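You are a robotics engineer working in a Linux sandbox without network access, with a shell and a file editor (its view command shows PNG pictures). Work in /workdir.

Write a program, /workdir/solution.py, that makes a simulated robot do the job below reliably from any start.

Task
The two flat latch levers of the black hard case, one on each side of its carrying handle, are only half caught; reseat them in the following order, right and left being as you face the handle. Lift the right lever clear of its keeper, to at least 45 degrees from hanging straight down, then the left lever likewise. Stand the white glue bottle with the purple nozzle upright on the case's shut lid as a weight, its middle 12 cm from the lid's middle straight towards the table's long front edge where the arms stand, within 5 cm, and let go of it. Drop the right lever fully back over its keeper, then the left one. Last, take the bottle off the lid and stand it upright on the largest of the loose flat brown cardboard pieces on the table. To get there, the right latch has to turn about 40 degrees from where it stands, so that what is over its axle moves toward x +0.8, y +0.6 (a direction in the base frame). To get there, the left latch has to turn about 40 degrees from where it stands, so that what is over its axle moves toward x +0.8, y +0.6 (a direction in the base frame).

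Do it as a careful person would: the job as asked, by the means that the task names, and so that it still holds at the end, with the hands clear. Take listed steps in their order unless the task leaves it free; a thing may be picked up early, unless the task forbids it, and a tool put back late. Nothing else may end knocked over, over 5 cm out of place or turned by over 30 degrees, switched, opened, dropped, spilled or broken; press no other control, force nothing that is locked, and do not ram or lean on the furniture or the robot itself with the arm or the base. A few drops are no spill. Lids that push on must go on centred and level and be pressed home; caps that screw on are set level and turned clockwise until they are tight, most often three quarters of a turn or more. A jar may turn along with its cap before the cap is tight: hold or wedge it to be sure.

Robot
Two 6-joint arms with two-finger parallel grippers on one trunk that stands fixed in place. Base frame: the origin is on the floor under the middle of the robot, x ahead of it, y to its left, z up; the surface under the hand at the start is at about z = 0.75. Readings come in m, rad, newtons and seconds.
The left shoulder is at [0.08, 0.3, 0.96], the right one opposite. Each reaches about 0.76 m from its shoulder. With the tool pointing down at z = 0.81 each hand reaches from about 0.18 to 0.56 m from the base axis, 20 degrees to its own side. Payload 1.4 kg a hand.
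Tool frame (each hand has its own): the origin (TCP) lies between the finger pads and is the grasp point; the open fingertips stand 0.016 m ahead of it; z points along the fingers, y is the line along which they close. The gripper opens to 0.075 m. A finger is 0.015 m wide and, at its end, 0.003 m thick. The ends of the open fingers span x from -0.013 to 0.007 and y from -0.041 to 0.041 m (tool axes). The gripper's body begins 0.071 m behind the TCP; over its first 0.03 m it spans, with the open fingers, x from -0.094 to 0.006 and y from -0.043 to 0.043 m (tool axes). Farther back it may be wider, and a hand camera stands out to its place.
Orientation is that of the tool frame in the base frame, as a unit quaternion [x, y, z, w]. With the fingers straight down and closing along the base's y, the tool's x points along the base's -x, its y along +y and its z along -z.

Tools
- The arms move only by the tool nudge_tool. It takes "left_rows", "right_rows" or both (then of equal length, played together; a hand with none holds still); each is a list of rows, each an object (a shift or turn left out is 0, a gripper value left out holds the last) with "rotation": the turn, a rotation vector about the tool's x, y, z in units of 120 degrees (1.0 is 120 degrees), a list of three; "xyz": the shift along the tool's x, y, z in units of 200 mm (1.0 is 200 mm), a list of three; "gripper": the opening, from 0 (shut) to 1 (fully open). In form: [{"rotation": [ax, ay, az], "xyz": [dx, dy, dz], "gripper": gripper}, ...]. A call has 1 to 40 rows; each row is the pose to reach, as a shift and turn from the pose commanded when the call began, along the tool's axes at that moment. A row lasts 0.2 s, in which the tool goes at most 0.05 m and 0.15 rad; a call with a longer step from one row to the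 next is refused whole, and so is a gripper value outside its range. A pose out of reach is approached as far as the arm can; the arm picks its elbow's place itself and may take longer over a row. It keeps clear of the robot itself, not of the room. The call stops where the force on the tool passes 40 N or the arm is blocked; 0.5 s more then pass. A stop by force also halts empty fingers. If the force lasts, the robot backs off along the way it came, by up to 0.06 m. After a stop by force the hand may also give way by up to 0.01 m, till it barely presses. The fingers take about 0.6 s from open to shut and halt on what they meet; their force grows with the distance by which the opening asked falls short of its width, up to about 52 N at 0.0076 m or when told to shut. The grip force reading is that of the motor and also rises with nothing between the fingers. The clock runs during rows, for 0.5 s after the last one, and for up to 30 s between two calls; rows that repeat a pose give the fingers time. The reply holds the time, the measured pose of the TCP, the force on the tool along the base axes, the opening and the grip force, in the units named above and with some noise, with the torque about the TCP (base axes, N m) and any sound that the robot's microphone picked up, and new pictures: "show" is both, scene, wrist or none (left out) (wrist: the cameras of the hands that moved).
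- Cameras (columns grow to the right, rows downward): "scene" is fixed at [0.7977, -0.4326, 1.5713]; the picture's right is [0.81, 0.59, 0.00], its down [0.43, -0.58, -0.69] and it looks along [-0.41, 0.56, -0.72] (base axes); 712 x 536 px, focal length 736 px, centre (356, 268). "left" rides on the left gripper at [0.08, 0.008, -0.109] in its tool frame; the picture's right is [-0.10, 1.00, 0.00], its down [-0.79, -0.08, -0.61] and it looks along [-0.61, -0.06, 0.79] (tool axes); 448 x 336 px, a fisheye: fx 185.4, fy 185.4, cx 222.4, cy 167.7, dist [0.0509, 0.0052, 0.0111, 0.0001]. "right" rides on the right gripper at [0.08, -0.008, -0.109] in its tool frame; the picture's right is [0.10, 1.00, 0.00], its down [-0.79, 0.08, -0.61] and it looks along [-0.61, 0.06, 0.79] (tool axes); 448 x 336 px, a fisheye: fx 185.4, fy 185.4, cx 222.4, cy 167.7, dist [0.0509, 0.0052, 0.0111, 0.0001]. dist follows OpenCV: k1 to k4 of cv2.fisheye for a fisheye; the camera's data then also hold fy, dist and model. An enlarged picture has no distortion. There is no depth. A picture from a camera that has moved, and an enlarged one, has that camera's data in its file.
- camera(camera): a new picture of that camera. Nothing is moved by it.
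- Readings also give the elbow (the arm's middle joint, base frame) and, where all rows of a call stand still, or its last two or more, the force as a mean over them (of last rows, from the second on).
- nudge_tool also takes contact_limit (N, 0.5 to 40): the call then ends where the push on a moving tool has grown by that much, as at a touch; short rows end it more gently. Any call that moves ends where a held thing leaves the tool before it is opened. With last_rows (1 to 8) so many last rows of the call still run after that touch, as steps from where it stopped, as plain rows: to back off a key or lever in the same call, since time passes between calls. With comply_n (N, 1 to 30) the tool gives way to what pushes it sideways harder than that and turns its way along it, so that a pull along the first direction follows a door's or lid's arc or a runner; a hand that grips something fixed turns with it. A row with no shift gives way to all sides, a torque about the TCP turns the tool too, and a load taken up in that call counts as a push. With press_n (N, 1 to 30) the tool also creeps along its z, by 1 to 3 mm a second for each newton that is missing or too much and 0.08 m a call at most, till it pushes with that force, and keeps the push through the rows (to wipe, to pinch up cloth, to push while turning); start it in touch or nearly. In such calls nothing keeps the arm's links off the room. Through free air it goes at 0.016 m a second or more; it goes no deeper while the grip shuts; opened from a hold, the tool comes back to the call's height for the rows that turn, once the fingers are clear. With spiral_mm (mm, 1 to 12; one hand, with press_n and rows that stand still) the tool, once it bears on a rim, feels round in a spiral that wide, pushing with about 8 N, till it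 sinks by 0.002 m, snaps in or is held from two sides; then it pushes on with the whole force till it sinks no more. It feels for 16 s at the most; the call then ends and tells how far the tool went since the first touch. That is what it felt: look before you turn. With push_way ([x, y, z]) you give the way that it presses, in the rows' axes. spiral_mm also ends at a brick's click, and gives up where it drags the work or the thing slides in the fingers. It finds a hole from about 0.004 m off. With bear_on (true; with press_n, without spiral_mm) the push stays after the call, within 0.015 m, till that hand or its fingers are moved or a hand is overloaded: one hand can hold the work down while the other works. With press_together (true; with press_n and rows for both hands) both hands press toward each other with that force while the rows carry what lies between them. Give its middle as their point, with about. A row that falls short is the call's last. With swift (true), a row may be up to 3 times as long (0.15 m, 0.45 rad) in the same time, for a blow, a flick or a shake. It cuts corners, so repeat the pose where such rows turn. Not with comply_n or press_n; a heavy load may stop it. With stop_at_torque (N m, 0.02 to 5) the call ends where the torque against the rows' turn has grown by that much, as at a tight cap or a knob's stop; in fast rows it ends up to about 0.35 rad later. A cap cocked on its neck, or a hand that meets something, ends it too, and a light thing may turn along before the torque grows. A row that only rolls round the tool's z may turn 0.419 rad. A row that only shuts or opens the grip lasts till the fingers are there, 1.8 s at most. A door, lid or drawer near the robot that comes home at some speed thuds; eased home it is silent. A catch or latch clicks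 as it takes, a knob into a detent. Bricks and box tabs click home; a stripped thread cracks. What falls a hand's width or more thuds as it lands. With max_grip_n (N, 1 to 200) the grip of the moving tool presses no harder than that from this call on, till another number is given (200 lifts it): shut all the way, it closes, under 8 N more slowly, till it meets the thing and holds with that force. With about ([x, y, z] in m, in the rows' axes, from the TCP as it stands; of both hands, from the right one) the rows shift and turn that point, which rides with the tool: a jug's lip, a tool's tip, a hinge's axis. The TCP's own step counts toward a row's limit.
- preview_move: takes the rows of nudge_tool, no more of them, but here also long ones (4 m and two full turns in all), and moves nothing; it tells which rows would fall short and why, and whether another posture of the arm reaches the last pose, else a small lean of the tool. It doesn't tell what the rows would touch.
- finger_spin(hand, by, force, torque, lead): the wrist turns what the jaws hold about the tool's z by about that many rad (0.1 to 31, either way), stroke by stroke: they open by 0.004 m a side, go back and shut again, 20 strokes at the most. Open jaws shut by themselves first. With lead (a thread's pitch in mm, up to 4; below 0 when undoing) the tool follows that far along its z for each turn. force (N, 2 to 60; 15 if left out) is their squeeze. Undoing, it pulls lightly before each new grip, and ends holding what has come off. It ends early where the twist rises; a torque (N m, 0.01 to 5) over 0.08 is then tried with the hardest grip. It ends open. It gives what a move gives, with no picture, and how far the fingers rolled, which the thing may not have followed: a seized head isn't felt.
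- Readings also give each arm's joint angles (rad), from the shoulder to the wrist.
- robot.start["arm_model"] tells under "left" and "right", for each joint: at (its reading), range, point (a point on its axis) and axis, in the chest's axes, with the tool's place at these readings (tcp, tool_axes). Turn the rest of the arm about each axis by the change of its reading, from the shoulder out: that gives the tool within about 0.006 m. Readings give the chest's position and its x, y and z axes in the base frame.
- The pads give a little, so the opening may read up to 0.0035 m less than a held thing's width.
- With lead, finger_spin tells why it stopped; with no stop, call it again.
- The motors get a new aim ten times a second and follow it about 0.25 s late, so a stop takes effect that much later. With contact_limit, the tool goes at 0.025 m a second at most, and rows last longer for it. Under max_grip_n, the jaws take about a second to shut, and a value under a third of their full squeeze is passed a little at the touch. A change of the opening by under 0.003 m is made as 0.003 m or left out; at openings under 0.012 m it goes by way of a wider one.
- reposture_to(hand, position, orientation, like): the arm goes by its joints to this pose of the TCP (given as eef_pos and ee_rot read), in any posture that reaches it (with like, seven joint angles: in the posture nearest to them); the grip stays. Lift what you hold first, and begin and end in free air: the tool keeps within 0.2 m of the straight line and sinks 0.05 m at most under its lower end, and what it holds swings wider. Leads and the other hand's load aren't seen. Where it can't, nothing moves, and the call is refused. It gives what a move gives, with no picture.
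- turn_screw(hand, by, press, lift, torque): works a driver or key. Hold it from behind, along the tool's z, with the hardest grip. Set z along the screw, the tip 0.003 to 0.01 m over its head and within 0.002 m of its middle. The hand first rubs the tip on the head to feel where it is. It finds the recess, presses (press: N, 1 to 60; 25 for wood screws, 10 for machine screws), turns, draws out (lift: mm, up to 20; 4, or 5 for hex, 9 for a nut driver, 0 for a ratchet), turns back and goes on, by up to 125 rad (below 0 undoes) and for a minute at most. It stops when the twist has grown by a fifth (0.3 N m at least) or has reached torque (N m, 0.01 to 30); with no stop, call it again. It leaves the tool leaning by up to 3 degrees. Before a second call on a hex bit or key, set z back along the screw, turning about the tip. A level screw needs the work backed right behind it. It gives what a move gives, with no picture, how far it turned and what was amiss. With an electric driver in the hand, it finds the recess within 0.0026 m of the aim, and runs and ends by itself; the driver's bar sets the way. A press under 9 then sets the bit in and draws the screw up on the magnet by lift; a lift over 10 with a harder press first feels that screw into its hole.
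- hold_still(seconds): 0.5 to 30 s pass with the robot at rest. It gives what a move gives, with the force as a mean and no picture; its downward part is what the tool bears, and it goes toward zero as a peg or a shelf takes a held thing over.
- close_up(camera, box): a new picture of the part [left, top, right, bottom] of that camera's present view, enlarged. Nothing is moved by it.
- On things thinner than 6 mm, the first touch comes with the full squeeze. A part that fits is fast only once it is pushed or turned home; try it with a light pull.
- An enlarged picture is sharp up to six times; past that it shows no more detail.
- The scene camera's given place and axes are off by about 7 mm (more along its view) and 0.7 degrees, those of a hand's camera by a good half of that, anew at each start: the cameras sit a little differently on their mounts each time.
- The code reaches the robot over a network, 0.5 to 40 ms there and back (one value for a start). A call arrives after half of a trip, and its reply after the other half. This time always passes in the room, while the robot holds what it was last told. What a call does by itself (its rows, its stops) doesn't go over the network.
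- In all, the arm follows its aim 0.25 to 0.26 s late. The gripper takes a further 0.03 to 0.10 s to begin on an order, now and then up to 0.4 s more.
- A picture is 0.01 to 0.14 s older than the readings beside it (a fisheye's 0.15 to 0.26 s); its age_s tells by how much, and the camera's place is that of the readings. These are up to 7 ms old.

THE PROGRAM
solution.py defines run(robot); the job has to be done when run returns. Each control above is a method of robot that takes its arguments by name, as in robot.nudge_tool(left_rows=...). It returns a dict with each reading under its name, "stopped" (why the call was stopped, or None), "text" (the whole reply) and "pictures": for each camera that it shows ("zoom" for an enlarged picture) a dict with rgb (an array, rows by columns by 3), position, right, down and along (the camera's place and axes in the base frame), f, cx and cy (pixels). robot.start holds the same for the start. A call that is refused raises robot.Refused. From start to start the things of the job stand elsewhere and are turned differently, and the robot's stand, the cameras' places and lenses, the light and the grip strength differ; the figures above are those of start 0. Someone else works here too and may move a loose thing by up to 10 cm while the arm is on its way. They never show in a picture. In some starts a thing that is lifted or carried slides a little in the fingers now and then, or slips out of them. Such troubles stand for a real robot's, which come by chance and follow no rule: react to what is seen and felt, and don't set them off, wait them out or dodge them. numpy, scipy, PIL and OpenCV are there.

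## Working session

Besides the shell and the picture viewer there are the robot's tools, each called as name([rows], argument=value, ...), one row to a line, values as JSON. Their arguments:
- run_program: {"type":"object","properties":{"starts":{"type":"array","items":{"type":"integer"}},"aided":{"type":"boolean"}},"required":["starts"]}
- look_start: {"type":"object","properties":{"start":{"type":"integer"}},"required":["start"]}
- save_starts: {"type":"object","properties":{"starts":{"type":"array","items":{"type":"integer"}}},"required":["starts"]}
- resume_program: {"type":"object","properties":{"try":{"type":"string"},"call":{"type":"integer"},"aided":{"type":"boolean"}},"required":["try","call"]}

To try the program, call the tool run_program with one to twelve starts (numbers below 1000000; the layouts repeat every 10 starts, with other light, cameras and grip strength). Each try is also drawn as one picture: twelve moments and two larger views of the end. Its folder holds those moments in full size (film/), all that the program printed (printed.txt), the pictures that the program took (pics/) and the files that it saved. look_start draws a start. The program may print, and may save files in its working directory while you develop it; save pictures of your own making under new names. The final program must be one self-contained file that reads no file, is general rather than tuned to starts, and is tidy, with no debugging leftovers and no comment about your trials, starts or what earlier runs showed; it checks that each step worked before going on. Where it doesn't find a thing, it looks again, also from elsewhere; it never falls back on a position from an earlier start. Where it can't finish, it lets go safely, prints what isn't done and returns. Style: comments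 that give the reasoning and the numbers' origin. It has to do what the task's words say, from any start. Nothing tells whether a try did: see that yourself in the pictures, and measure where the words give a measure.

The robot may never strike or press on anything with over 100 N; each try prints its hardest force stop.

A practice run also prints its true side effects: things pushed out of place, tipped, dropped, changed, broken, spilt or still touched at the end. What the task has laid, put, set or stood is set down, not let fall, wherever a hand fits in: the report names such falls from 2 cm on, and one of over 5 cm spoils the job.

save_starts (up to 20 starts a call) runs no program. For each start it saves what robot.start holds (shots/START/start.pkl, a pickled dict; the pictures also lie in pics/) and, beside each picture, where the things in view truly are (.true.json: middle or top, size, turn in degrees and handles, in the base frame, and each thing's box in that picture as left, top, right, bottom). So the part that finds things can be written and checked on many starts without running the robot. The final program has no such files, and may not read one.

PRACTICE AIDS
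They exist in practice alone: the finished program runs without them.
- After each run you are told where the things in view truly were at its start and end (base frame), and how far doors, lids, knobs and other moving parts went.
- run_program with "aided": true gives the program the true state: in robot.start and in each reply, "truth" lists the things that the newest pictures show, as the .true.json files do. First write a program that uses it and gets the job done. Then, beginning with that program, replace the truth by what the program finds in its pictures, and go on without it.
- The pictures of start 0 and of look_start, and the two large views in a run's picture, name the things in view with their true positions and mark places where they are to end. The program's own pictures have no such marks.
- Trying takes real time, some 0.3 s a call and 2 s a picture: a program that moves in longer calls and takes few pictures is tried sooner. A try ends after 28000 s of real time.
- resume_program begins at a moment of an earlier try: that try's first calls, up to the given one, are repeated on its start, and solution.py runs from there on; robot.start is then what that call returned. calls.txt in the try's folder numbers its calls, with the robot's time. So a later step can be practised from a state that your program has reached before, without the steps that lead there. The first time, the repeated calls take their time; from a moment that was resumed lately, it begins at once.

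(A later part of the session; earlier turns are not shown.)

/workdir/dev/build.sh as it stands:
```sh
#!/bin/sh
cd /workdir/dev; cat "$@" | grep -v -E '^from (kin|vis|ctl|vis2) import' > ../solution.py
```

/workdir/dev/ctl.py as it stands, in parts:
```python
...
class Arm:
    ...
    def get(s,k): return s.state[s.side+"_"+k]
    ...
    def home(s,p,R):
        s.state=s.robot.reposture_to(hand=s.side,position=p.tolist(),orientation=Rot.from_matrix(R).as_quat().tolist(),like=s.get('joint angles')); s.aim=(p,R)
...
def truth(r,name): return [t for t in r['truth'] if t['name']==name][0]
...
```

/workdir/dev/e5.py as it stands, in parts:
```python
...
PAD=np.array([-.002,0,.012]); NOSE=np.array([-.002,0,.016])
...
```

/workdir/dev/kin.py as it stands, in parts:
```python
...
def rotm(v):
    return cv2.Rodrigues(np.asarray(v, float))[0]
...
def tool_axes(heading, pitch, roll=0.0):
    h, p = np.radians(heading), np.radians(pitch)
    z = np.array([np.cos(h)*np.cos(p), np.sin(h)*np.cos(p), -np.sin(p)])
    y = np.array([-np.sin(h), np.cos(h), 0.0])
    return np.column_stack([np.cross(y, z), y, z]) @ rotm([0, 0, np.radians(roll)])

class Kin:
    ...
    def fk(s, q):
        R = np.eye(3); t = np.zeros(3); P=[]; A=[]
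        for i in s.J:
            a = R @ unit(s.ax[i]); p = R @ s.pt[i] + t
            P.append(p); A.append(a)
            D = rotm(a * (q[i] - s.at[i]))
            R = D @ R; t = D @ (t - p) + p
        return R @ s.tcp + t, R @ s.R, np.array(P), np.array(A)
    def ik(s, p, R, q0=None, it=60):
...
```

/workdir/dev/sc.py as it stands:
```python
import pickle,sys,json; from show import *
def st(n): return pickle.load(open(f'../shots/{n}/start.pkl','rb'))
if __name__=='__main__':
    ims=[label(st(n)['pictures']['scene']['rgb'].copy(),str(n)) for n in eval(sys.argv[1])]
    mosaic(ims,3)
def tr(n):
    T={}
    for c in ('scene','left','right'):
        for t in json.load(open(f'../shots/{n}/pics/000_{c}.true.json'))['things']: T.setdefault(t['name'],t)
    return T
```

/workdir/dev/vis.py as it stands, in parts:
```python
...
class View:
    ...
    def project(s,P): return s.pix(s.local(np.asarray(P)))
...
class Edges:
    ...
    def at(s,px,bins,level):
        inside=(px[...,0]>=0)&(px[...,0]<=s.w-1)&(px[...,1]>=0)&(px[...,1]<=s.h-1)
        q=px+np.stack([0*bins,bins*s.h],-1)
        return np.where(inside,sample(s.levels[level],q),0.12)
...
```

View /workdir/view/a.png

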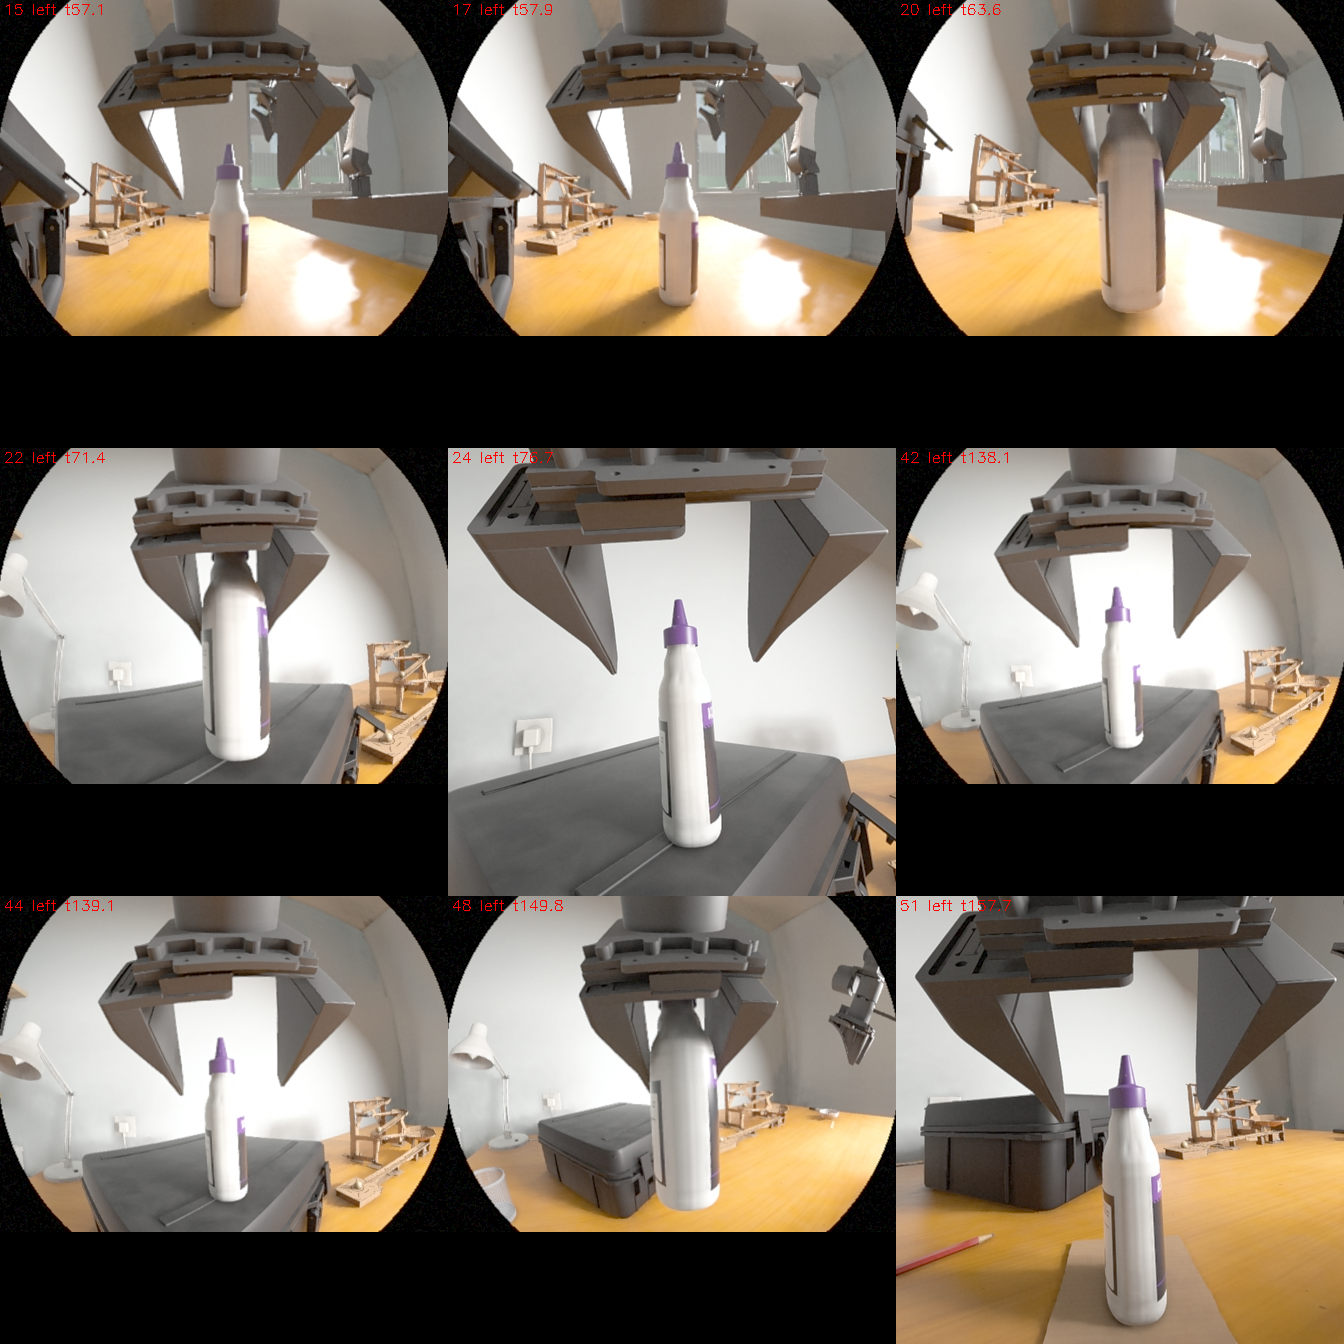

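View /workdir/runs/007_start2/film.png

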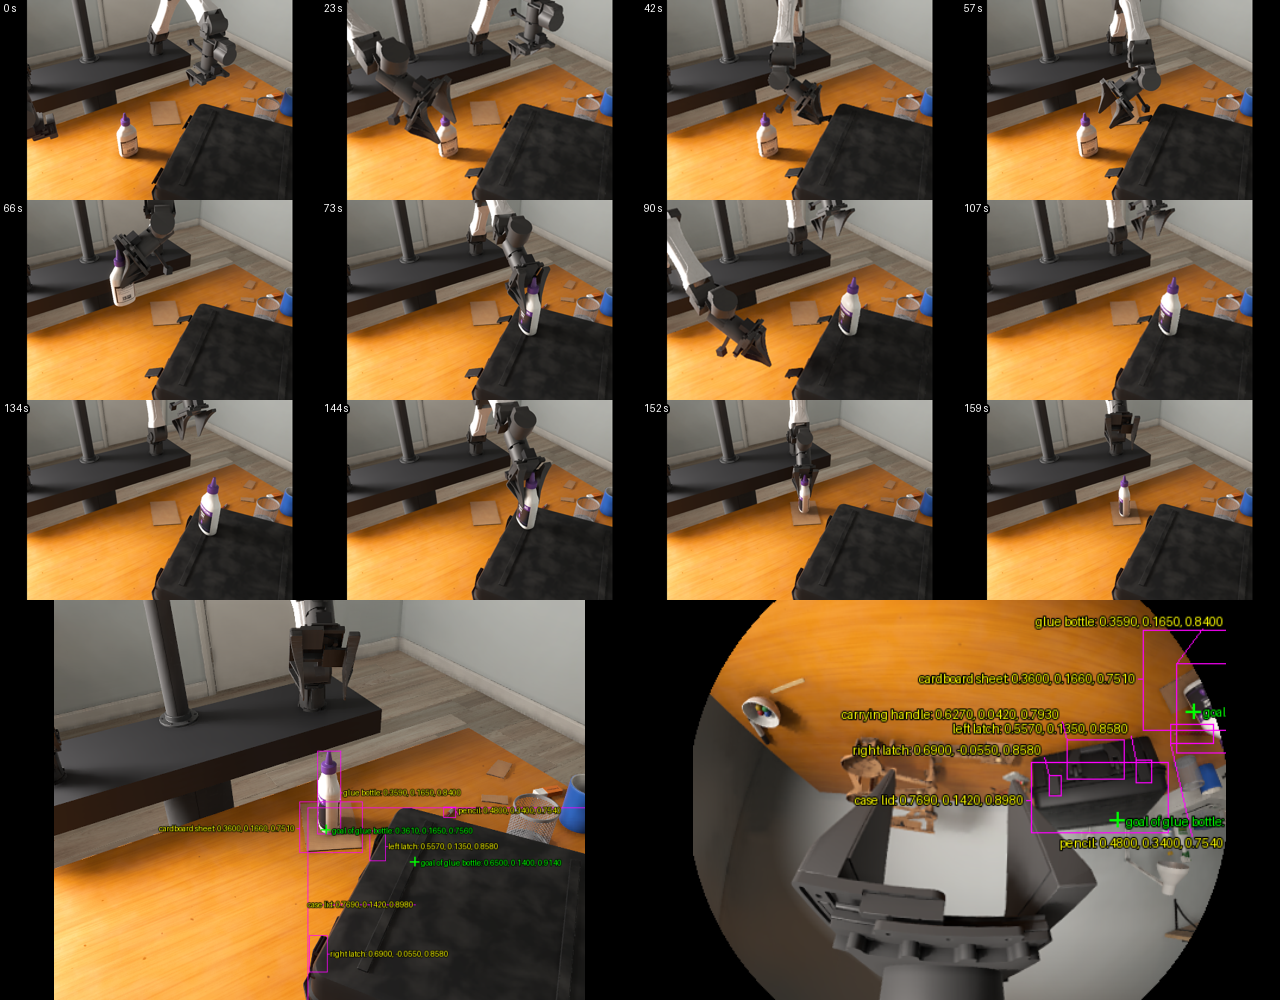

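```bash
cd /workdir/dev; cat > r2.py <<'E'
from sc import *
np.set_printoptions(precision=2,suppress=True,linewidth=200)
s=st(0); K={k:Kin(s,k) for k in ('left','right')}
HAND=np.array([(0,.04,.008,.01),(0,-.04,.008,.01),(-.015,.045,-.025,.018),(-.015,-.045,-.025,.018),(-.028,.048,-.06,.025),(-.028,-.048,-.06,.025),(-.02,0,-.088,.03),(-.065,0,-.088,.03),(-.0435,0,-.125,.035),(-.0435,0,-.165,.04),(-.09,0,-.166,.045),(.08,0,-.109,.018),(.045,0,-.135,.012),(.01,0,-.16,.012)])
def balls(k,q):
    p,R,P,A=k.fk(q); t=np.linspace(0,1,6)[:,None]
    return np.vstack([p+HAND[:,:3]@R.T,P[3]+(P[2]-P[3])*t]),np.r_[HAND[:,3],[.042]*6]
def to_bottle(B,r,b):
    z=np.clip(B[:,2],b[2],b[2]+.11); d1=np.linalg.norm(B-np.c_[np.tile(b[:2],(len(B),1)),z],axis=1)-.033
    z=np.clip(B[:,2],b[2],b[2]+.165); d2=np.linalg.norm(B-np.c_[np.tile(b[:2],(len(B),1)),z],axis=1)-.013
    d=np.minimum(d1,d2)-r; return d.min(),d.argmin()
C=rotm([0,0,np.radians(35)]); PAD=np.array([-.002,0,.012])
if __name__=='__main__':
  for n in range(10):
    T=tr(n); O=(np.array(T['left latch']['pivot'])+T['right latch']['pivot'])/2-[0,0,.13]; b=np.r_[T['glue bottle']['centre'][:2],.75]
    out=[]
    for side,y in (('right',-.1163),('left',.1163)):
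        for pitch in range(30,5,-3):
            R=tool_axes(35,pitch); q,e=K[side].ik(O+C@[.005,y,.095]-R@PAD,R)
            if e<1e-3 and q[3]>.55: break
        ds=[]
        for X,Z in ((-.09,.25),(-.085,.125),(-.06,.105),(-.045,.105),(-.02,.095)):
            q,e=K[side].ik(O+C@[X,y,Z]-R@PAD,R,q); d,i=to_bottle(*balls(K[side],q),b); ds.append('%d(%d)'%(d*1e3,i))
        out.append((side[0],pitch,' '.join(ds)))
    print(n,C.T@(b-O),out)
  k=K['left']
  for name,g in (('tableA',[.47,-.14,.835]),('tableB',[.46,-.25,.835]),('tableC',[.55,-.1,.835]),('lid',[.65,.14,1.0]),('lid1',[.70,.19,1.0]),('lid5',[.65,.09,1.0]),('sheet',[.305,.034,.84]),('sheet',[.36,.166,.84]),('sheet',[.37,.2,.84]),('sheet',[.28,.2,.84])):
    for pitch in (15,25,35):
        ok=[]
        for h in range(-180,180,10):
            R=tool_axes(h,pitch); q0=k.at.copy(); q0[0]=-np.arctan2(g[1]-.3,g[0]-.06); q0[4]=0
            q,e=k.ik(np.array(g),R,q0); q2,e2=k.ik(np.array(g)-R[:,2]*.07,R,q)
            if e+e2<1e-3: ok.append(h)
        print(name,g,pitch,ok)
E
python3 r2.py
```

```text
0 [-0.23 -0.06  0.  ] [('r', 30, '63(11) 6(11) 13(11) 21(11) 38(11)'), ('l', 30, '159(11) 119(5) 126(11) 129(11) 136(11)')]
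1 [-0.24 -0.05  0.  ] [('r', 18, '47(11) 14(11) 23(9) 25(14) 12(14)'), ('l', 30, '153(11) 117(5) 120(11) 124(11) 132(11)')]
2 [-0.18  0.01  0.  ] [('r', 30, '122(2) 52(4) 58(4) 67(4) 74(11)'), ('l', 30, '112(11) 37(5) 47(5) 57(11) 57(11)')]
3 [-0.2  -0.01  0.  ] [('r', 30, '103(11) 55(4) 56(11) 57(11) 63(11)'), ('l', 30, '117(11) 67(5) 74(11) 74(11) 79(11)')]
4 [-0.22 -0.04  0.  ] [('r', 30, '74(11) 22(11) 24(11) 29(11) 42(11)'), ('l', 30, '145(11) 102(5) 109(11) 111(11) 118(11)')]
5 [-0.23 -0.03  0.  ] [('r', 30, '80(11) 31(11) 33(11) 38(11) 50(11)'), ('l', 30, '137(11) 97(5) 100(11) 103(11) 110(11)')]
6 [-0.22 -0.04  0.  ] [('r', 30, '74(11) 22(11) 24(11) 29(11) 42(11)'), ('l', 30, '145(11) 102(5) 109(11) 111(11) 118(11)')]
7 [-0.23 -0.04  0.  ] [('r', 30, '73(11) 22(11) 26(11) 33(11) 47(11)'), ('l', 30, '145(11) 107(5) 110(11) 113(11) 121(11)')]
8 [-0.21 -0.03  0.  ] [('r', 30, '89(11) 42(11) 40(11) 41(11) 49(11)'), ('l', 30, '131(11) 82(5) 88(5) 91(11) 97(11)')]
9 [-0.2   0.01  0.  ] [('r', 30, '118(11) 61(4) 69(4) 73(11) 76(11)'), ('l', 30, '106(11) 50(5) 57(11) 57(11) 61(11)')]
tableA [0.47, -0.14, 0.835] 15 [-110, -100, -90, -80, -70, -60, -50, -40, -30, -20, -10, 0, 10]
tableA [0.47, -0.14, 0.835] 25 [-110, -100, -90, -80, -70, -60, -50, -40, -30, -20, -10, 0, 10]
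tableA [0.47, -0.14, 0.835] 35 [-100, -90, -80, -70, -60, -50, -40, -30, -20, -10, 0, 10]
tableB [0.46, -0.25, 0.835] 15 [-100, -90, -80, -70, -60, -50, -40, -30, -20, -10]
tableB [0.46, -0.25, 0.835] 25 [-90, -80, -70, -60, -50, -40, -30, -20, -10]
tableB [0.46, -0.25, 0.835] 35 [-80, -70, -60, -50, -40, -30]
tableC [0.55, -0.1, 0.835] 15 [-100, -90, -80, -70, -60, -50, -40, -30, -20, -10, 0, 10, 20]
tableC [0.55, -0.1, 0.835] 25 [-90, -80, -70, -60, -50, -40, -30, -20, -10, 0, 10, 20]
tableC [0.55, -0.1, 0.835] 35 [-90, -80, -70, -60, -50, -40, -30, -20, -10, 0, 10]
lid [0.65, 0.14, 1.0] 15 [-70, -60, -50, -40, -30, -20, -10, 0, 10, 20, 30, 40]
lid [0.65, 0.14, 1.0] 25 [-60, -50, -40, -30, -20, -10, 0, 10, 20, 30]
lid [0.65, 0.14, 1.0] 35 [-50, -40, -30, -20, -10, 0, 10, 20]
lid1 [0.7, 0.19, 1.0] 15 [-60, -50, -40, -30, -20, -10, 0, 10, 20, 30, 40]
lid1 [0.7, 0.19, 1.0] 25 [-50, -40, -30, -20, -10, 0, 10, 20, 30]
lid1 [0.7, 0.19, 1.0] 35 [-30, -20, -10, 0, 10]
lid5 [0.65, 0.09, 1.0] 15 [-70, -60, -50, -40, -30, -20, -10, 0, 10, 20, 30]
lid5 [0.65, 0.09, 1.0] 25 [-60, -50, -40, -30, -20, -10, 0, 10, 20, 30]
lid5 [0.65, 0.09, 1.0] 35 [-50, -40, -30, -20, -10, 0, 10]
sheet [0.305, 0.034, 0.84] 15 [-100, -90, -80, -70, -20, -10, 0, 10]
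sheet [0.305, 0.034, 0.84] 25 [-110, -100, -90, -80, -70, -60, -50, -40, -30, -20, -10, 0, 10, 20]
sheet [0.305, 0.034, 0.84] 35 [-120, -110, -100, -90, -80, -70, -60, -50, -40, -30, -20, -10, 0, 10, 20, 30]
sheet [0.36, 0.166, 0.84] 15 [-80, -70, -60, 10, 20, 30]
sheet [0.36, 0.166, 0.84] 25 [-90, -80, -70, -60, -50, -40, 0, 10, 20, 30, 40]
sheet [0.36, 0.166, 0.84] 35 [-100, -90, -80, -70, -60, -50, -40, -30, -20, -10, 0, 10, 20, 30, 40, 50]
sheet [0.37, 0.2, 0.84] 15 [-70, -60, -50, 10, 20, 30]
sheet [0.37, 0.2, 0.84] 25 [-80, -70, -60, -50, -40, 0, 10, 20, 30, 40]
sheet [0.37, 0.2, 0.84] 35 [-90, -80, -70, -60, -50, -40, -30, -20, -10, 0, 10, 20, 30, 40, 50]
sheet [0.28, 0.2, 0.84] 15 []
sheet [0.28, 0.2, 0.84] 25 [-70, -60, 10, 20]
sheet [0.28, 0.2, 0.84] 35 [-80, -70, -60, -50, 0, 10, 20, 30, 40]
```

```bash
cd /workdir/dev; cat > e7.py <<'E'
import pickle
def run(robot):
    L=Arm(robot,'left'); Rr=Arm(robot,'right'); out={}
    import builtins; pr=builtins.print
    for A,y in ((L,.38),(Rr,-.38)): A.home(np.array([.30,y,1.0]),tool_axes(np.sign(y)*15,70))
    r=robot.camera(camera='scene'); out['scene']=r['pictures']['scene']; t=truth(r,'glue bottle'); out['t']=r['truth']
    b=t['box']; c=np.array([b[0]+b[2],b[1]+b[3]])/2; h=(b[3]-b[1])*.62
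    out['zoom']=robot.close_up(camera='scene',box=[int(x) for x in (c[0]-h,c[1]-h,c[0]+h,min(536,c[1]+h))])['pictures']['zoom']
    pr(out['zoom']['rgb'].shape,out['zoom']['f'],L.get('joint angles'))
    pickle.dump(out,open('log.pkl','wb'))
E
./build.sh kin.py vis.py ctl.py e7.py
```

```text
(no output)
```

run_program(starts=[2,15,21,6,25,13], aided=true)

```text
start 2: the program crashed; ended at 2 s after 3 calls; force stops 0; side effects: none; picture: runs/011_start2/film.png
truly, at the start (base frame, m): right latch middle [0.686, -0.058, 0.86], turned to 19.6 degrees (shut 0.0, open 70.0); left latch middle [0.553, 0.132, 0.86], turned to 19.6 degrees (shut 0.0, open 70.0); glue bottle middle [0.478, -0.051, 0.837], turned -91.0 degrees; case lid middle [0.769, 0.142, 0.898], turned to 0.4 degrees (shut 0.0, open 112.0); cardboard sheet middle [0.36, 0.166, 0.751], turned -25.0 degrees; pencil middle [0.48, 0.34, 0.754], turned -70.0 degrees; cardboard offcut middle [0.471, 0.521, 0.751], turned -130.0 degrees; pen pot middle [0.61, 0.46, 0.799], turned -90.0 degrees; cardboard offcut middle [0.391, 0.619, 0.751], turned -65.0 degrees; carrying handle middle [0.627, 0.042, 0.793], turned to 0.0 degrees (shut 0.0, open 90.0); wooden ball middle [0.724, -0.192, 0.778], turned -90.0 degrees; eraser middle [0.515, 0.635, 0.756], turned -105.0 degrees; mug middle [0.63, 0.62, 0.797], turned 40.0 degrees; case computer middle [0.771, 0.143, 0.806], turned -55.0 degrees; wooden ball middle [0.805, -0.407, 0.86], turned 89.0 degrees; craft stick middle [0.495, -0.7, 0.751], turned -78.0 degrees
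truly, at the end (base frame, m): right latch middle [0.686, -0.058, 0.86], turned to 19.6 degrees (shut 0.0, open 70.0); left latch middle [0.553, 0.132, 0.86], turned to 19.6 degrees (shut 0.0, open 70.0); glue bottle middle [0.478, -0.051, 0.837], turned -91.0 degrees; case lid middle [0.769, 0.142, 0.898], turned to 0.4 degrees (shut 0.0, open 112.0); cardboard sheet middle [0.36, 0.166, 0.751], turned -25.0 degrees; pencil middle [0.48, 0.34, 0.754], turned -70.0 degrees; cardboard offcut middle [0.471, 0.521, 0.751], turned -130.0 degrees; cardboard offcut middle [0.391, 0.619, 0.751], turned -65.0 degrees; pen pot middle [0.61, 0.46, 0.799], turned -90.0 degrees; eraser middle [0.515, 0.635, 0.756], turned -105.0 degrees; mug middle [0.63, 0.62, 0.797], turned 40.0 degrees; craft stick middle [0.495, -0.7, 0.751], turned -78.0 degrees
truly, parts that move: right latch turns from 0 (shut) to 70 (open) degrees: 19.6 at the start, 19.6 to 19.6 on the way, 19.6 at the end; left latch turns from 0 (shut) to 70 (open) degrees: 19.6 at the start, 19.6 to 19.6 on the way, 19.6 at the end; case lid turns from 0 (shut) to 112 (open) degrees: 0.4 at the start, 0.4 to 0.4 on the way, 0.4 at the end; carrying handle turns from 0 (shut) to 90 (open) degrees: 0 at the start, 0 to 0 on the way, 0 at the end
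Traceback (most recent call last):
  File "solution.py", line 280, in run
    b=t['box']; c=np.array([b[0]+b[2],b[1]+b[3]])/2; h=(b[3]-b[1])*.62
      ~^^^^^^^
KeyError: 'box'

start 15: the program crashed; ended at 2 s after 3 calls; force stops 0; side effects: none; picture: runs/011_start15/film.png
truly, at the start (base frame, m): right latch middle [0.686, -0.108, 0.86], turned to 19.6 degrees (shut 0.0, open 70.0); left latch middle [0.553, 0.082, 0.86], turned to 19.6 degrees (shut 0.0, open 70.0); glue bottle middle [0.463, -0.164, 0.837], turned -168.0 degrees; case lid middle [0.769, 0.092, 0.898], turned to 0.4 degrees (shut 0.0, open 112.0); cardboard sheet middle [0.321, -0.047, 0.751], turned -54.0 degrees; pencil middle [0.48, 0.29, 0.754], turned -70.0 degrees; cardboard offcut middle [0.471, 0.471, 0.751], turned -130.0 degrees; pen pot middle [0.61, 0.41, 0.799], turned -90.0 degrees; cardboard offcut middle [0.391, 0.569, 0.751], turned -65.0 degrees; eraser middle [0.515, 0.585, 0.756], turned -105.0 degrees; wooden ball middle [0.724, -0.242, 0.778], turned -90.0 degrees; mug middle [0.63, 0.57, 0.797], turned 40.0 degrees; carrying handle middle [0.627, -0.008, 0.793], turned to 0.0 degrees (shut 0.0, open 90.0); wooden ball middle [0.805, -0.457, 0.86], turned 89.0 degrees; case computer middle [0.771, 0.093, 0.806], turned -55.0 degrees
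truly, at the end (base frame, m): right latch middle [0.686, -0.108, 0.86], turned to 19.6 degrees (shut 0.0, open 70.0); left latch middle [0.553, 0.082, 0.86], turned to 19.6 degrees (shut 0.0, open 70.0); glue bottle middle [0.463, -0.164, 0.837], turned -168.0 degrees; case lid middle [0.769, 0.092, 0.898], turned to 0.4 degrees (shut 0.0, open 112.0); cardboard sheet middle [0.321, -0.047, 0.751], turned -54.0 degrees; cardboard offcut middle [0.471, 0.471, 0.751], turned -130.0 degrees; pencil middle [0.48, 0.29, 0.754], turned -70.0 degrees; cardboard offcut middle [0.391, 0.569, 0.751], turned -65.0 degrees; pen pot middle [0.61, 0.41, 0.799], turned -90.0 degrees; eraser middle [0.515, 0.585, 0.756], turned -105.0 degrees; mug middle [0.63, 0.57, 0.797], turned 40.0 degrees
truly, parts that move: right latch turns from 0 (shut) to 70 (open) degrees: 19.6 at the start, 19.6 to 19.6 on the way, 19.6 at the end; left latch turns from 0 (shut) to 70 (open) degrees: 19.6 at the start, 19.6 to 19.6 on the way, 19.6 at the end; case lid turns from 0 (shut) to 112 (open) degrees: 0.4 at the start, 0.4 to 0.4 on the way, 0.4 at the end; carrying handle turns from 0 (shut) to 90 (open) degrees: 0 at the start, 0 to 0 on the way, 0 at the end
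Traceback (most recent call last):
  File "solution.py", line 280, in run
    b=t['box']; c=np.array([b[0]+b[2],b[1]+b[3]])/2; h=(b[3]-b[1])*.62
      ~^^^^^^^
KeyError: 'box'

start 21: the program crashed; ended at 2 s after 3 calls; force stops 0; side effects: none; picture: runs/011_start21/film.png
truly, at the start (base frame, m): right latch middle [0.736, -0.008, 0.86], turned to 19.6 degrees (shut 0.0, open 70.0); left latch middle [0.603, 0.182, 0.86], turned to 19.6 degrees (shut 0.0, open 70.0); glue bottle middle [0.513, -0.086, 0.837], turned -48.0 degrees; case lid middle [0.819, 0.192, 0.898], turned to 0.4 degrees (shut 0.0, open 112.0); cardboard sheet middle [0.37, 0.197, 0.751], turned -70.0 degrees; pencil middle [0.53, 0.39, 0.754], turned -70.0 degrees; cardboard offcut middle [0.521, 0.571, 0.751], turned -130.0 degrees; pen pot middle [0.66, 0.51, 0.799], turned -90.0 degrees; carrying handle middle [0.677, 0.092, 0.793], turned to 0.0 degrees (shut 0.0, open 90.0); cardboard offcut middle [0.441, 0.669, 0.751], turned -65.0 degrees; craft stick middle [0.545, -0.65, 0.751], turned -78.0 degrees; wooden ball middle [0.774, -0.142, 0.778], turned -90.0 degrees; eraser middle [0.565, 0.685, 0.756], turned -105.0 degrees; case computer middle [0.821, 0.193, 0.806], turned -55.0 degrees
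truly, at the end (base frame, m): right latch middle [0.736, -0.008, 0.86], turned to 19.6 degrees (shut 0.0, open 70.0); left latch middle [0.603, 0.182, 0.86], turned to 19.6 degrees (shut 0.0, open 70.0); glue bottle middle [0.513, -0.086, 0.837], turned -48.0 degrees; case lid middle [0.819, 0.192, 0.898], turned to 0.4 degrees (shut 0.0, open 112.0); cardboard sheet middle [0.37, 0.197, 0.751], turned -70.0 degrees; pencil middle [0.53, 0.39, 0.754], turned -70.0 degrees; cardboard offcut middle [0.521, 0.571, 0.751], turned -130.0 degrees; cardboard offcut middle [0.441, 0.669, 0.751], turned -65.0 degrees; pen pot middle [0.66, 0.51, 0.799], turned -90.0 degrees; craft stick middle [0.545, -0.65, 0.751], turned -78.0 degrees
truly, parts that move: right latch turns from 0 (shut) to 70 (open) degrees: 19.6 at the start, 19.6 to 19.6 on the way, 19.6 at the end; left latch turns from 0 (shut) to 70 (open) degrees: 19.6 at the start, 19.6 to 19.6 on the way, 19.6 at the end; case lid turns from 0 (shut) to 112 (open) degrees: 0.4 at the start, 0.4 to 0.4 on the way, 0.4 at the end; carrying handle turns from 0 (shut) to 90 (open) degrees: 0 at the start, 0 to 0 on the way, 0 at the end
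Traceback (most recent call last):
  File "solution.py", line 280, in run
    b=t['box']; c=np.array([b[0]+b[2],b[1]+b[3]])/2; h=(b[3]-b[1])*.62
      ~^^^^^^^
KeyError: 'box'

start 6: the program crashed; ended at 2 s after 3 calls; force stops 0; side effects: none; picture: runs/011_start6/film.png
truly, at the start (base frame, m): right latch middle [0.686, -0.058, 0.86], turned to 19.6 degrees (shut 0.0, open 70.0); left latch middle [0.553, 0.132, 0.86], turned to 19.6 degrees (shut 0.0, open 70.0); glue bottle middle [0.47, -0.12, 0.837], turned -90.0 degrees; case lid middle [0.769, 0.142, 0.898], turned to 0.4 degrees (shut 0.0, open 112.0); cardboard sheet middle [0.288, 0.067, 0.751], turned -136.0 degrees; pencil middle [0.48, 0.34, 0.754], turned -70.0 degrees; cardboard offcut middle [0.471, 0.521, 0.751], turned -130.0 degrees; pen pot middle [0.61, 0.46, 0.799], turned -90.0 degrees; cardboard offcut middle [0.391, 0.619, 0.751], turned -65.0 degrees; wooden ball middle [0.724, -0.192, 0.778], turned -90.0 degrees; carrying handle middle [0.627, 0.042, 0.793], turned to 0.0 degrees (shut 0.0, open 90.0); eraser middle [0.515, 0.635, 0.756], turned -105.0 degrees; mug middle [0.63, 0.62, 0.797], turned 40.0 degrees; case computer middle [0.771, 0.143, 0.806], turned -55.0 degrees; wooden ball middle [0.805, -0.407, 0.86], turned 89.0 degrees; craft stick middle [0.495, -0.7, 0.751], turned -78.0 degrees
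truly, at the end (base frame, m): right latch middle [0.686, -0.058, 0.86], turned to 19.6 degrees (shut 0.0, open 70.0); left latch middle [0.553, 0.132, 0.86], turned to 19.6 degrees (shut 0.0, open 70.0); glue bottle middle [0.47, -0.12, 0.837], turned -90.0 degrees; case lid middle [0.769, 0.142, 0.898], turned to 0.4 degrees (shut 0.0, open 112.0); cardboard sheet middle [0.288, 0.067, 0.751], turned -136.0 degrees; pencil middle [0.48, 0.34, 0.754], turned -70.0 degrees; cardboard offcut middle [0.471, 0.521, 0.751], turned -130.0 degrees; cardboard offcut middle [0.391, 0.619, 0.751], turned -65.0 degrees; pen pot middle [0.61, 0.46, 0.799], turned -90.0 degrees; eraser middle [0.515, 0.635, 0.756], turned -105.0 degrees; mug middle [0.63, 0.62, 0.797], turned 40.0 degrees; craft stick middle [0.495, -0.7, 0.751], turned -78.0 degrees
truly, parts that move: right latch turns from 0 (shut) to 70 (open) degrees: 19.6 at the start, 19.6 to 19.6 on the way, 19.6 at the end; left latch turns from 0 (shut) to 70 (open) degrees: 19.6 at the start, 19.6 to 19.6 on the way, 19.6 at the end; case lid turns from 0 (shut) to 112 (open) degrees: 0.4 at the start, 0.4 to 0.4 on the way, 0.4 at the end; carrying handle turns from 0 (shut) to 90 (open) degrees: 0 at the start, 0 to 0 on the way, 0 at the end
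Traceback (most recent call last):
  File "solution.py", line 280, in run
    b=t['box']; c=np.array([b[0]+b[2],b[1]+b[3]])/2; h=(b[3]-b[1])*.62
      ~^^^^^^^
KeyError: 'box'

start 25: the program crashed; ended at 2 s after 3 calls; force stops 0; side effects: none; picture: runs/011_start25/film.png
truly, at the start (base frame, m): right latch middle [0.686, -0.108, 0.86], turned to 19.6 degrees (shut 0.0, open 70.0); left latch middle [0.553, 0.082, 0.86], turned to 19.6 degrees (shut 0.0, open 70.0); glue bottle middle [0.463, -0.164, 0.837], turned -168.0 degrees; case lid middle [0.769, 0.092, 0.898], turned to 0.4 degrees (shut 0.0, open 112.0); cardboard sheet middle [0.321, -0.047, 0.751], turned -54.0 degrees; pencil middle [0.48, 0.29, 0.754], turned -70.0 degrees; cardboard offcut middle [0.471, 0.471, 0.751], turned -130.0 degrees; pen pot middle [0.61, 0.41, 0.799], turned -90.0 degrees; cardboard offcut middle [0.391, 0.569, 0.751], turned -65.0 degrees; eraser middle [0.515, 0.585, 0.756], turned -105.0 degrees; wooden ball middle [0.724, -0.242, 0.778], turned -90.0 degrees; mug middle [0.63, 0.57, 0.797], turned 40.0 degrees; carrying handle middle [0.627, -0.008, 0.793], turned to 0.0 degrees (shut 0.0, open 90.0); wooden ball middle [0.805, -0.457, 0.86], turned 89.0 degrees; case computer middle [0.771, 0.093, 0.806], turned -55.0 degrees
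truly, at the end (base frame, m): right latch middle [0.686, -0.108, 0.86], turned to 19.6 degrees (shut 0.0, open 70.0); left latch middle [0.553, 0.082, 0.86], turned to 19.6 degrees (shut 0.0, open 70.0); glue bottle middle [0.463, -0.164, 0.837], turned -168.0 degrees; case lid middle [0.769, 0.092, 0.898], turned to 0.4 degrees (shut 0.0, open 112.0); cardboard sheet middle [0.321, -0.047, 0.751], turned -54.0 degrees; cardboard offcut middle [0.471, 0.471, 0.751], turned -130.0 degrees; pencil middle [0.48, 0.29, 0.754], turned -70.0 degrees; cardboard offcut middle [0.391, 0.569, 0.751], turned -65.0 degrees; pen pot middle [0.61, 0.41, 0.799], turned -90.0 degrees; eraser middle [0.515, 0.585, 0.756], turned -105.0 degrees; mug middle [0.63, 0.57, 0.797], turned 40.0 degrees
truly, parts that move: right latch turns from 0 (shut) to 70 (open) degrees: 19.6 at the start, 19.6 to 19.6 on the way, 19.6 at the end; left latch turns from 0 (shut) to 70 (open) degrees: 19.6 at the start, 19.6 to 19.6 on the way, 19.6 at the end; case lid turns from 0 (shut) to 112 (open) degrees: 0.4 at the start, 0.4 to 0.4 on the way, 0.4 at the end; carrying handle turns from 0 (shut) to 90 (open) degrees: 0 at the start, 0 to 0 on the way, 0 at the end
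Traceback (most recent call last):
  File "solution.py", line 280, in run
    b=t['box']; c=np.array([b[0]+b[2],b[1]+b[3]])/2; h=(b[3]-b[1])*.62
      ~^^^^^^^
KeyError: 'box'

start 13: the program crashed; ended at 2 s after 3 calls; force stops 0; side effects: none; picture: runs/011_start13/film.png
truly, at the start (base frame, m): right latch middle [0.686, -0.058, 0.86], turned to 19.6 degrees (shut 0.0, open 70.0); left latch middle [0.553, 0.132, 0.86], turned to 19.6 degrees (shut 0.0, open 70.0); glue bottle middle [0.466, -0.081, 0.837], turned 88.0 degrees; case lid middle [0.769, 0.142, 0.898], turned to 0.4 degrees (shut 0.0, open 112.0); cardboard sheet middle [0.407, 0.131, 0.751], turned -1.0 degrees; pencil middle [0.48, 0.34, 0.754], turned -70.0 degrees; cardboard offcut middle [0.471, 0.521, 0.751], turned -130.0 degrees; pen pot middle [0.61, 0.46, 0.799], turned -90.0 degrees; cardboard offcut middle [0.391, 0.619, 0.751], turned -65.0 degrees; carrying handle middle [0.627, 0.042, 0.793], turned to 0.0 degrees (shut 0.0, open 90.0); wooden ball middle [0.724, -0.192, 0.778], turned -90.0 degrees; eraser middle [0.515, 0.635, 0.756], turned -105.0 degrees; mug middle [0.63, 0.62, 0.797], turned 40.0 degrees; case computer middle [0.771, 0.143, 0.806], turned -55.0 degrees; wooden ball middle [0.805, -0.407, 0.86], turned 89.0 degrees; craft stick middle [0.495, -0.7, 0.751], turned -78.0 degrees
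truly, at the end (base frame, m): right latch middle [0.686, -0.058, 0.86], turned to 19.6 degrees (shut 0.0, open 70.0); left latch middle [0.553, 0.132, 0.86], turned to 19.6 degrees (shut 0.0, open 70.0); glue bottle middle [0.466, -0.081, 0.837], turned 88.0 degrees; case lid middle [0.769, 0.142, 0.898], turned to 0.4 degrees (shut 0.0, open 112.0); cardboard sheet middle [0.407, 0.131, 0.751], turned -1.0 degrees; pencil middle [0.48, 0.34, 0.754], turned -70.0 degrees; cardboard offcut middle [0.471, 0.521, 0.751], turned -130.0 degrees; cardboard offcut middle [0.391, 0.619, 0.751], turned -65.0 degrees; pen pot middle [0.61, 0.46, 0.799], turned -90.0 degrees; eraser middle [0.515, 0.635, 0.756], turned -105.0 degrees; mug middle [0.63, 0.62, 0.797], turned 40.0 degrees; craft stick middle [0.495, -0.7, 0.751], turned -78.0 degrees
truly, parts that move: right latch turns from 0 (shut) to 70 (open) degrees: 19.6 at the start, 19.6 to 19.6 on the way, 19.6 at the end; left latch turns from 0 (shut) to 70 (open) degrees: 19.6 at the start, 19.6 to 19.6 on the way, 19.6 at the end; case lid turns from 0 (shut) to 112 (open) degrees: 0.4 at the start, 0.4 to 0.4 on the way, 0.4 at the end; carrying handle turns from 0 (shut) to 90 (open) degrees: 0 at the start, 0 to 0 on the way, 0 at the end
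Traceback (most recent call last):
  File "solution.py", line 280, in run
    b=t['box']; c=np.array([b[0]+b[2],b[1]+b[3]])/2; h=(b[3]-b[1])*.62
      ~^^^^^^^
KeyError: 'box'
```

```bash
cd /workdir/dev; python3 - <<'E'
s=open('e7.py').read()
s=s.replace("b=t['box']; c=np.array([b[0]+b[2],b[1]+b[3]])/2; h=(b[3]-b[1])*.62","v=View(out['scene']); c=v.project(np.array(t['centre'])); h=min(v.f*.1/np.linalg.norm(v.c-t['centre']),535-c[1])")
open('e7.py','w').write(s)
E
./build.sh kin.py vis.py ctl.py e7.py
```

```text
(no output)
```

run_program(starts=[2], aided=true)

```text
start 2: the program ran to its end; ended at 2 s after 4 calls; force stops 0; side effects: none; picture: runs/012_start2/film.png
truly, at the start (base frame, m): right latch middle [0.686, -0.058, 0.86], turned to 19.6 degrees (shut 0.0, open 70.0); left latch middle [0.553, 0.132, 0.86], turned to 19.6 degrees (shut 0.0, open 70.0); glue bottle middle [0.478, -0.051, 0.837], turned -91.0 degrees; case lid middle [0.769, 0.142, 0.898], turned to 0.4 degrees (shut 0.0, open 112.0); cardboard sheet middle [0.36, 0.166, 0.751], turned -25.0 degrees; pencil middle [0.48, 0.34, 0.754], turned -70.0 degrees; cardboard offcut middle [0.471, 0.521, 0.751], turned -130.0 degrees; pen pot middle [0.61, 0.46, 0.799], turned -90.0 degrees; cardboard offcut middle [0.391, 0.619, 0.751], turned -65.0 degrees; carrying handle middle [0.627, 0.042, 0.793], turned to 0.0 degrees (shut 0.0, open 90.0); wooden ball middle [0.724, -0.192, 0.778], turned -90.0 degrees; eraser middle [0.515, 0.635, 0.756], turned -105.0 degrees; mug middle [0.63, 0.62, 0.797], turned 40.0 degrees; case computer middle [0.771, 0.143, 0.806], turned -55.0 degrees; wooden ball middle [0.805, -0.407, 0.86], turned 89.0 degrees; craft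 stick middle [0.495, -0.7, 0.751], turned -78.0 degrees
truly, at the end (base frame, m): right latch middle [0.686, -0.058, 0.86], turned to 19.6 degrees (shut 0.0, open 70.0); left latch middle [0.553, 0.132, 0.86], turned to 19.6 degrees (shut 0.0, open 70.0); glue bottle middle [0.478, -0.051, 0.837], turned -91.0 degrees; case lid middle [0.769, 0.142, 0.898], turned to 0.4 degrees (shut 0.0, open 112.0); cardboard sheet middle [0.36, 0.166, 0.751], turned -25.0 degrees; pencil middle [0.48, 0.34, 0.754], turned -70.0 degrees; cardboard offcut middle [0.471, 0.521, 0.751], turned -130.0 degrees; cardboard offcut middle [0.391, 0.619, 0.751], turned -65.0 degrees; pen pot middle [0.61, 0.46, 0.799], turned -90.0 degrees; eraser middle [0.515, 0.635, 0.756], turned -105.0 degrees; craft stick middle [0.495, -0.7, 0.751], turned -78.0 degrees; mug middle [0.63, 0.62, 0.797], turned 40.0 degrees
truly, parts that move: right latch turns from 0 (shut) to 70 (open) degrees: 19.6 at the start, 19.6 to 19.6 on the way, 19.6 at the end; left latch turns from 0 (shut) to 70 (open) degrees: 19.6 at the start, 19.6 to 19.6 on the way, 19.6 at the end; case lid turns from 0 (shut) to 112 (open) degrees: 0.4 at the start, 0.4 to 0.4 on the way, 0.4 at the end; carrying handle turns from 0 (shut) to 90 (open) degrees: 0 at the start, 0 to 0 on the way, 0 at the end
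(536, 712, 3) 2323.2 [-0.325, -0.218, 0.0, 1.937, 1.075, 1.552, -0.063]
```

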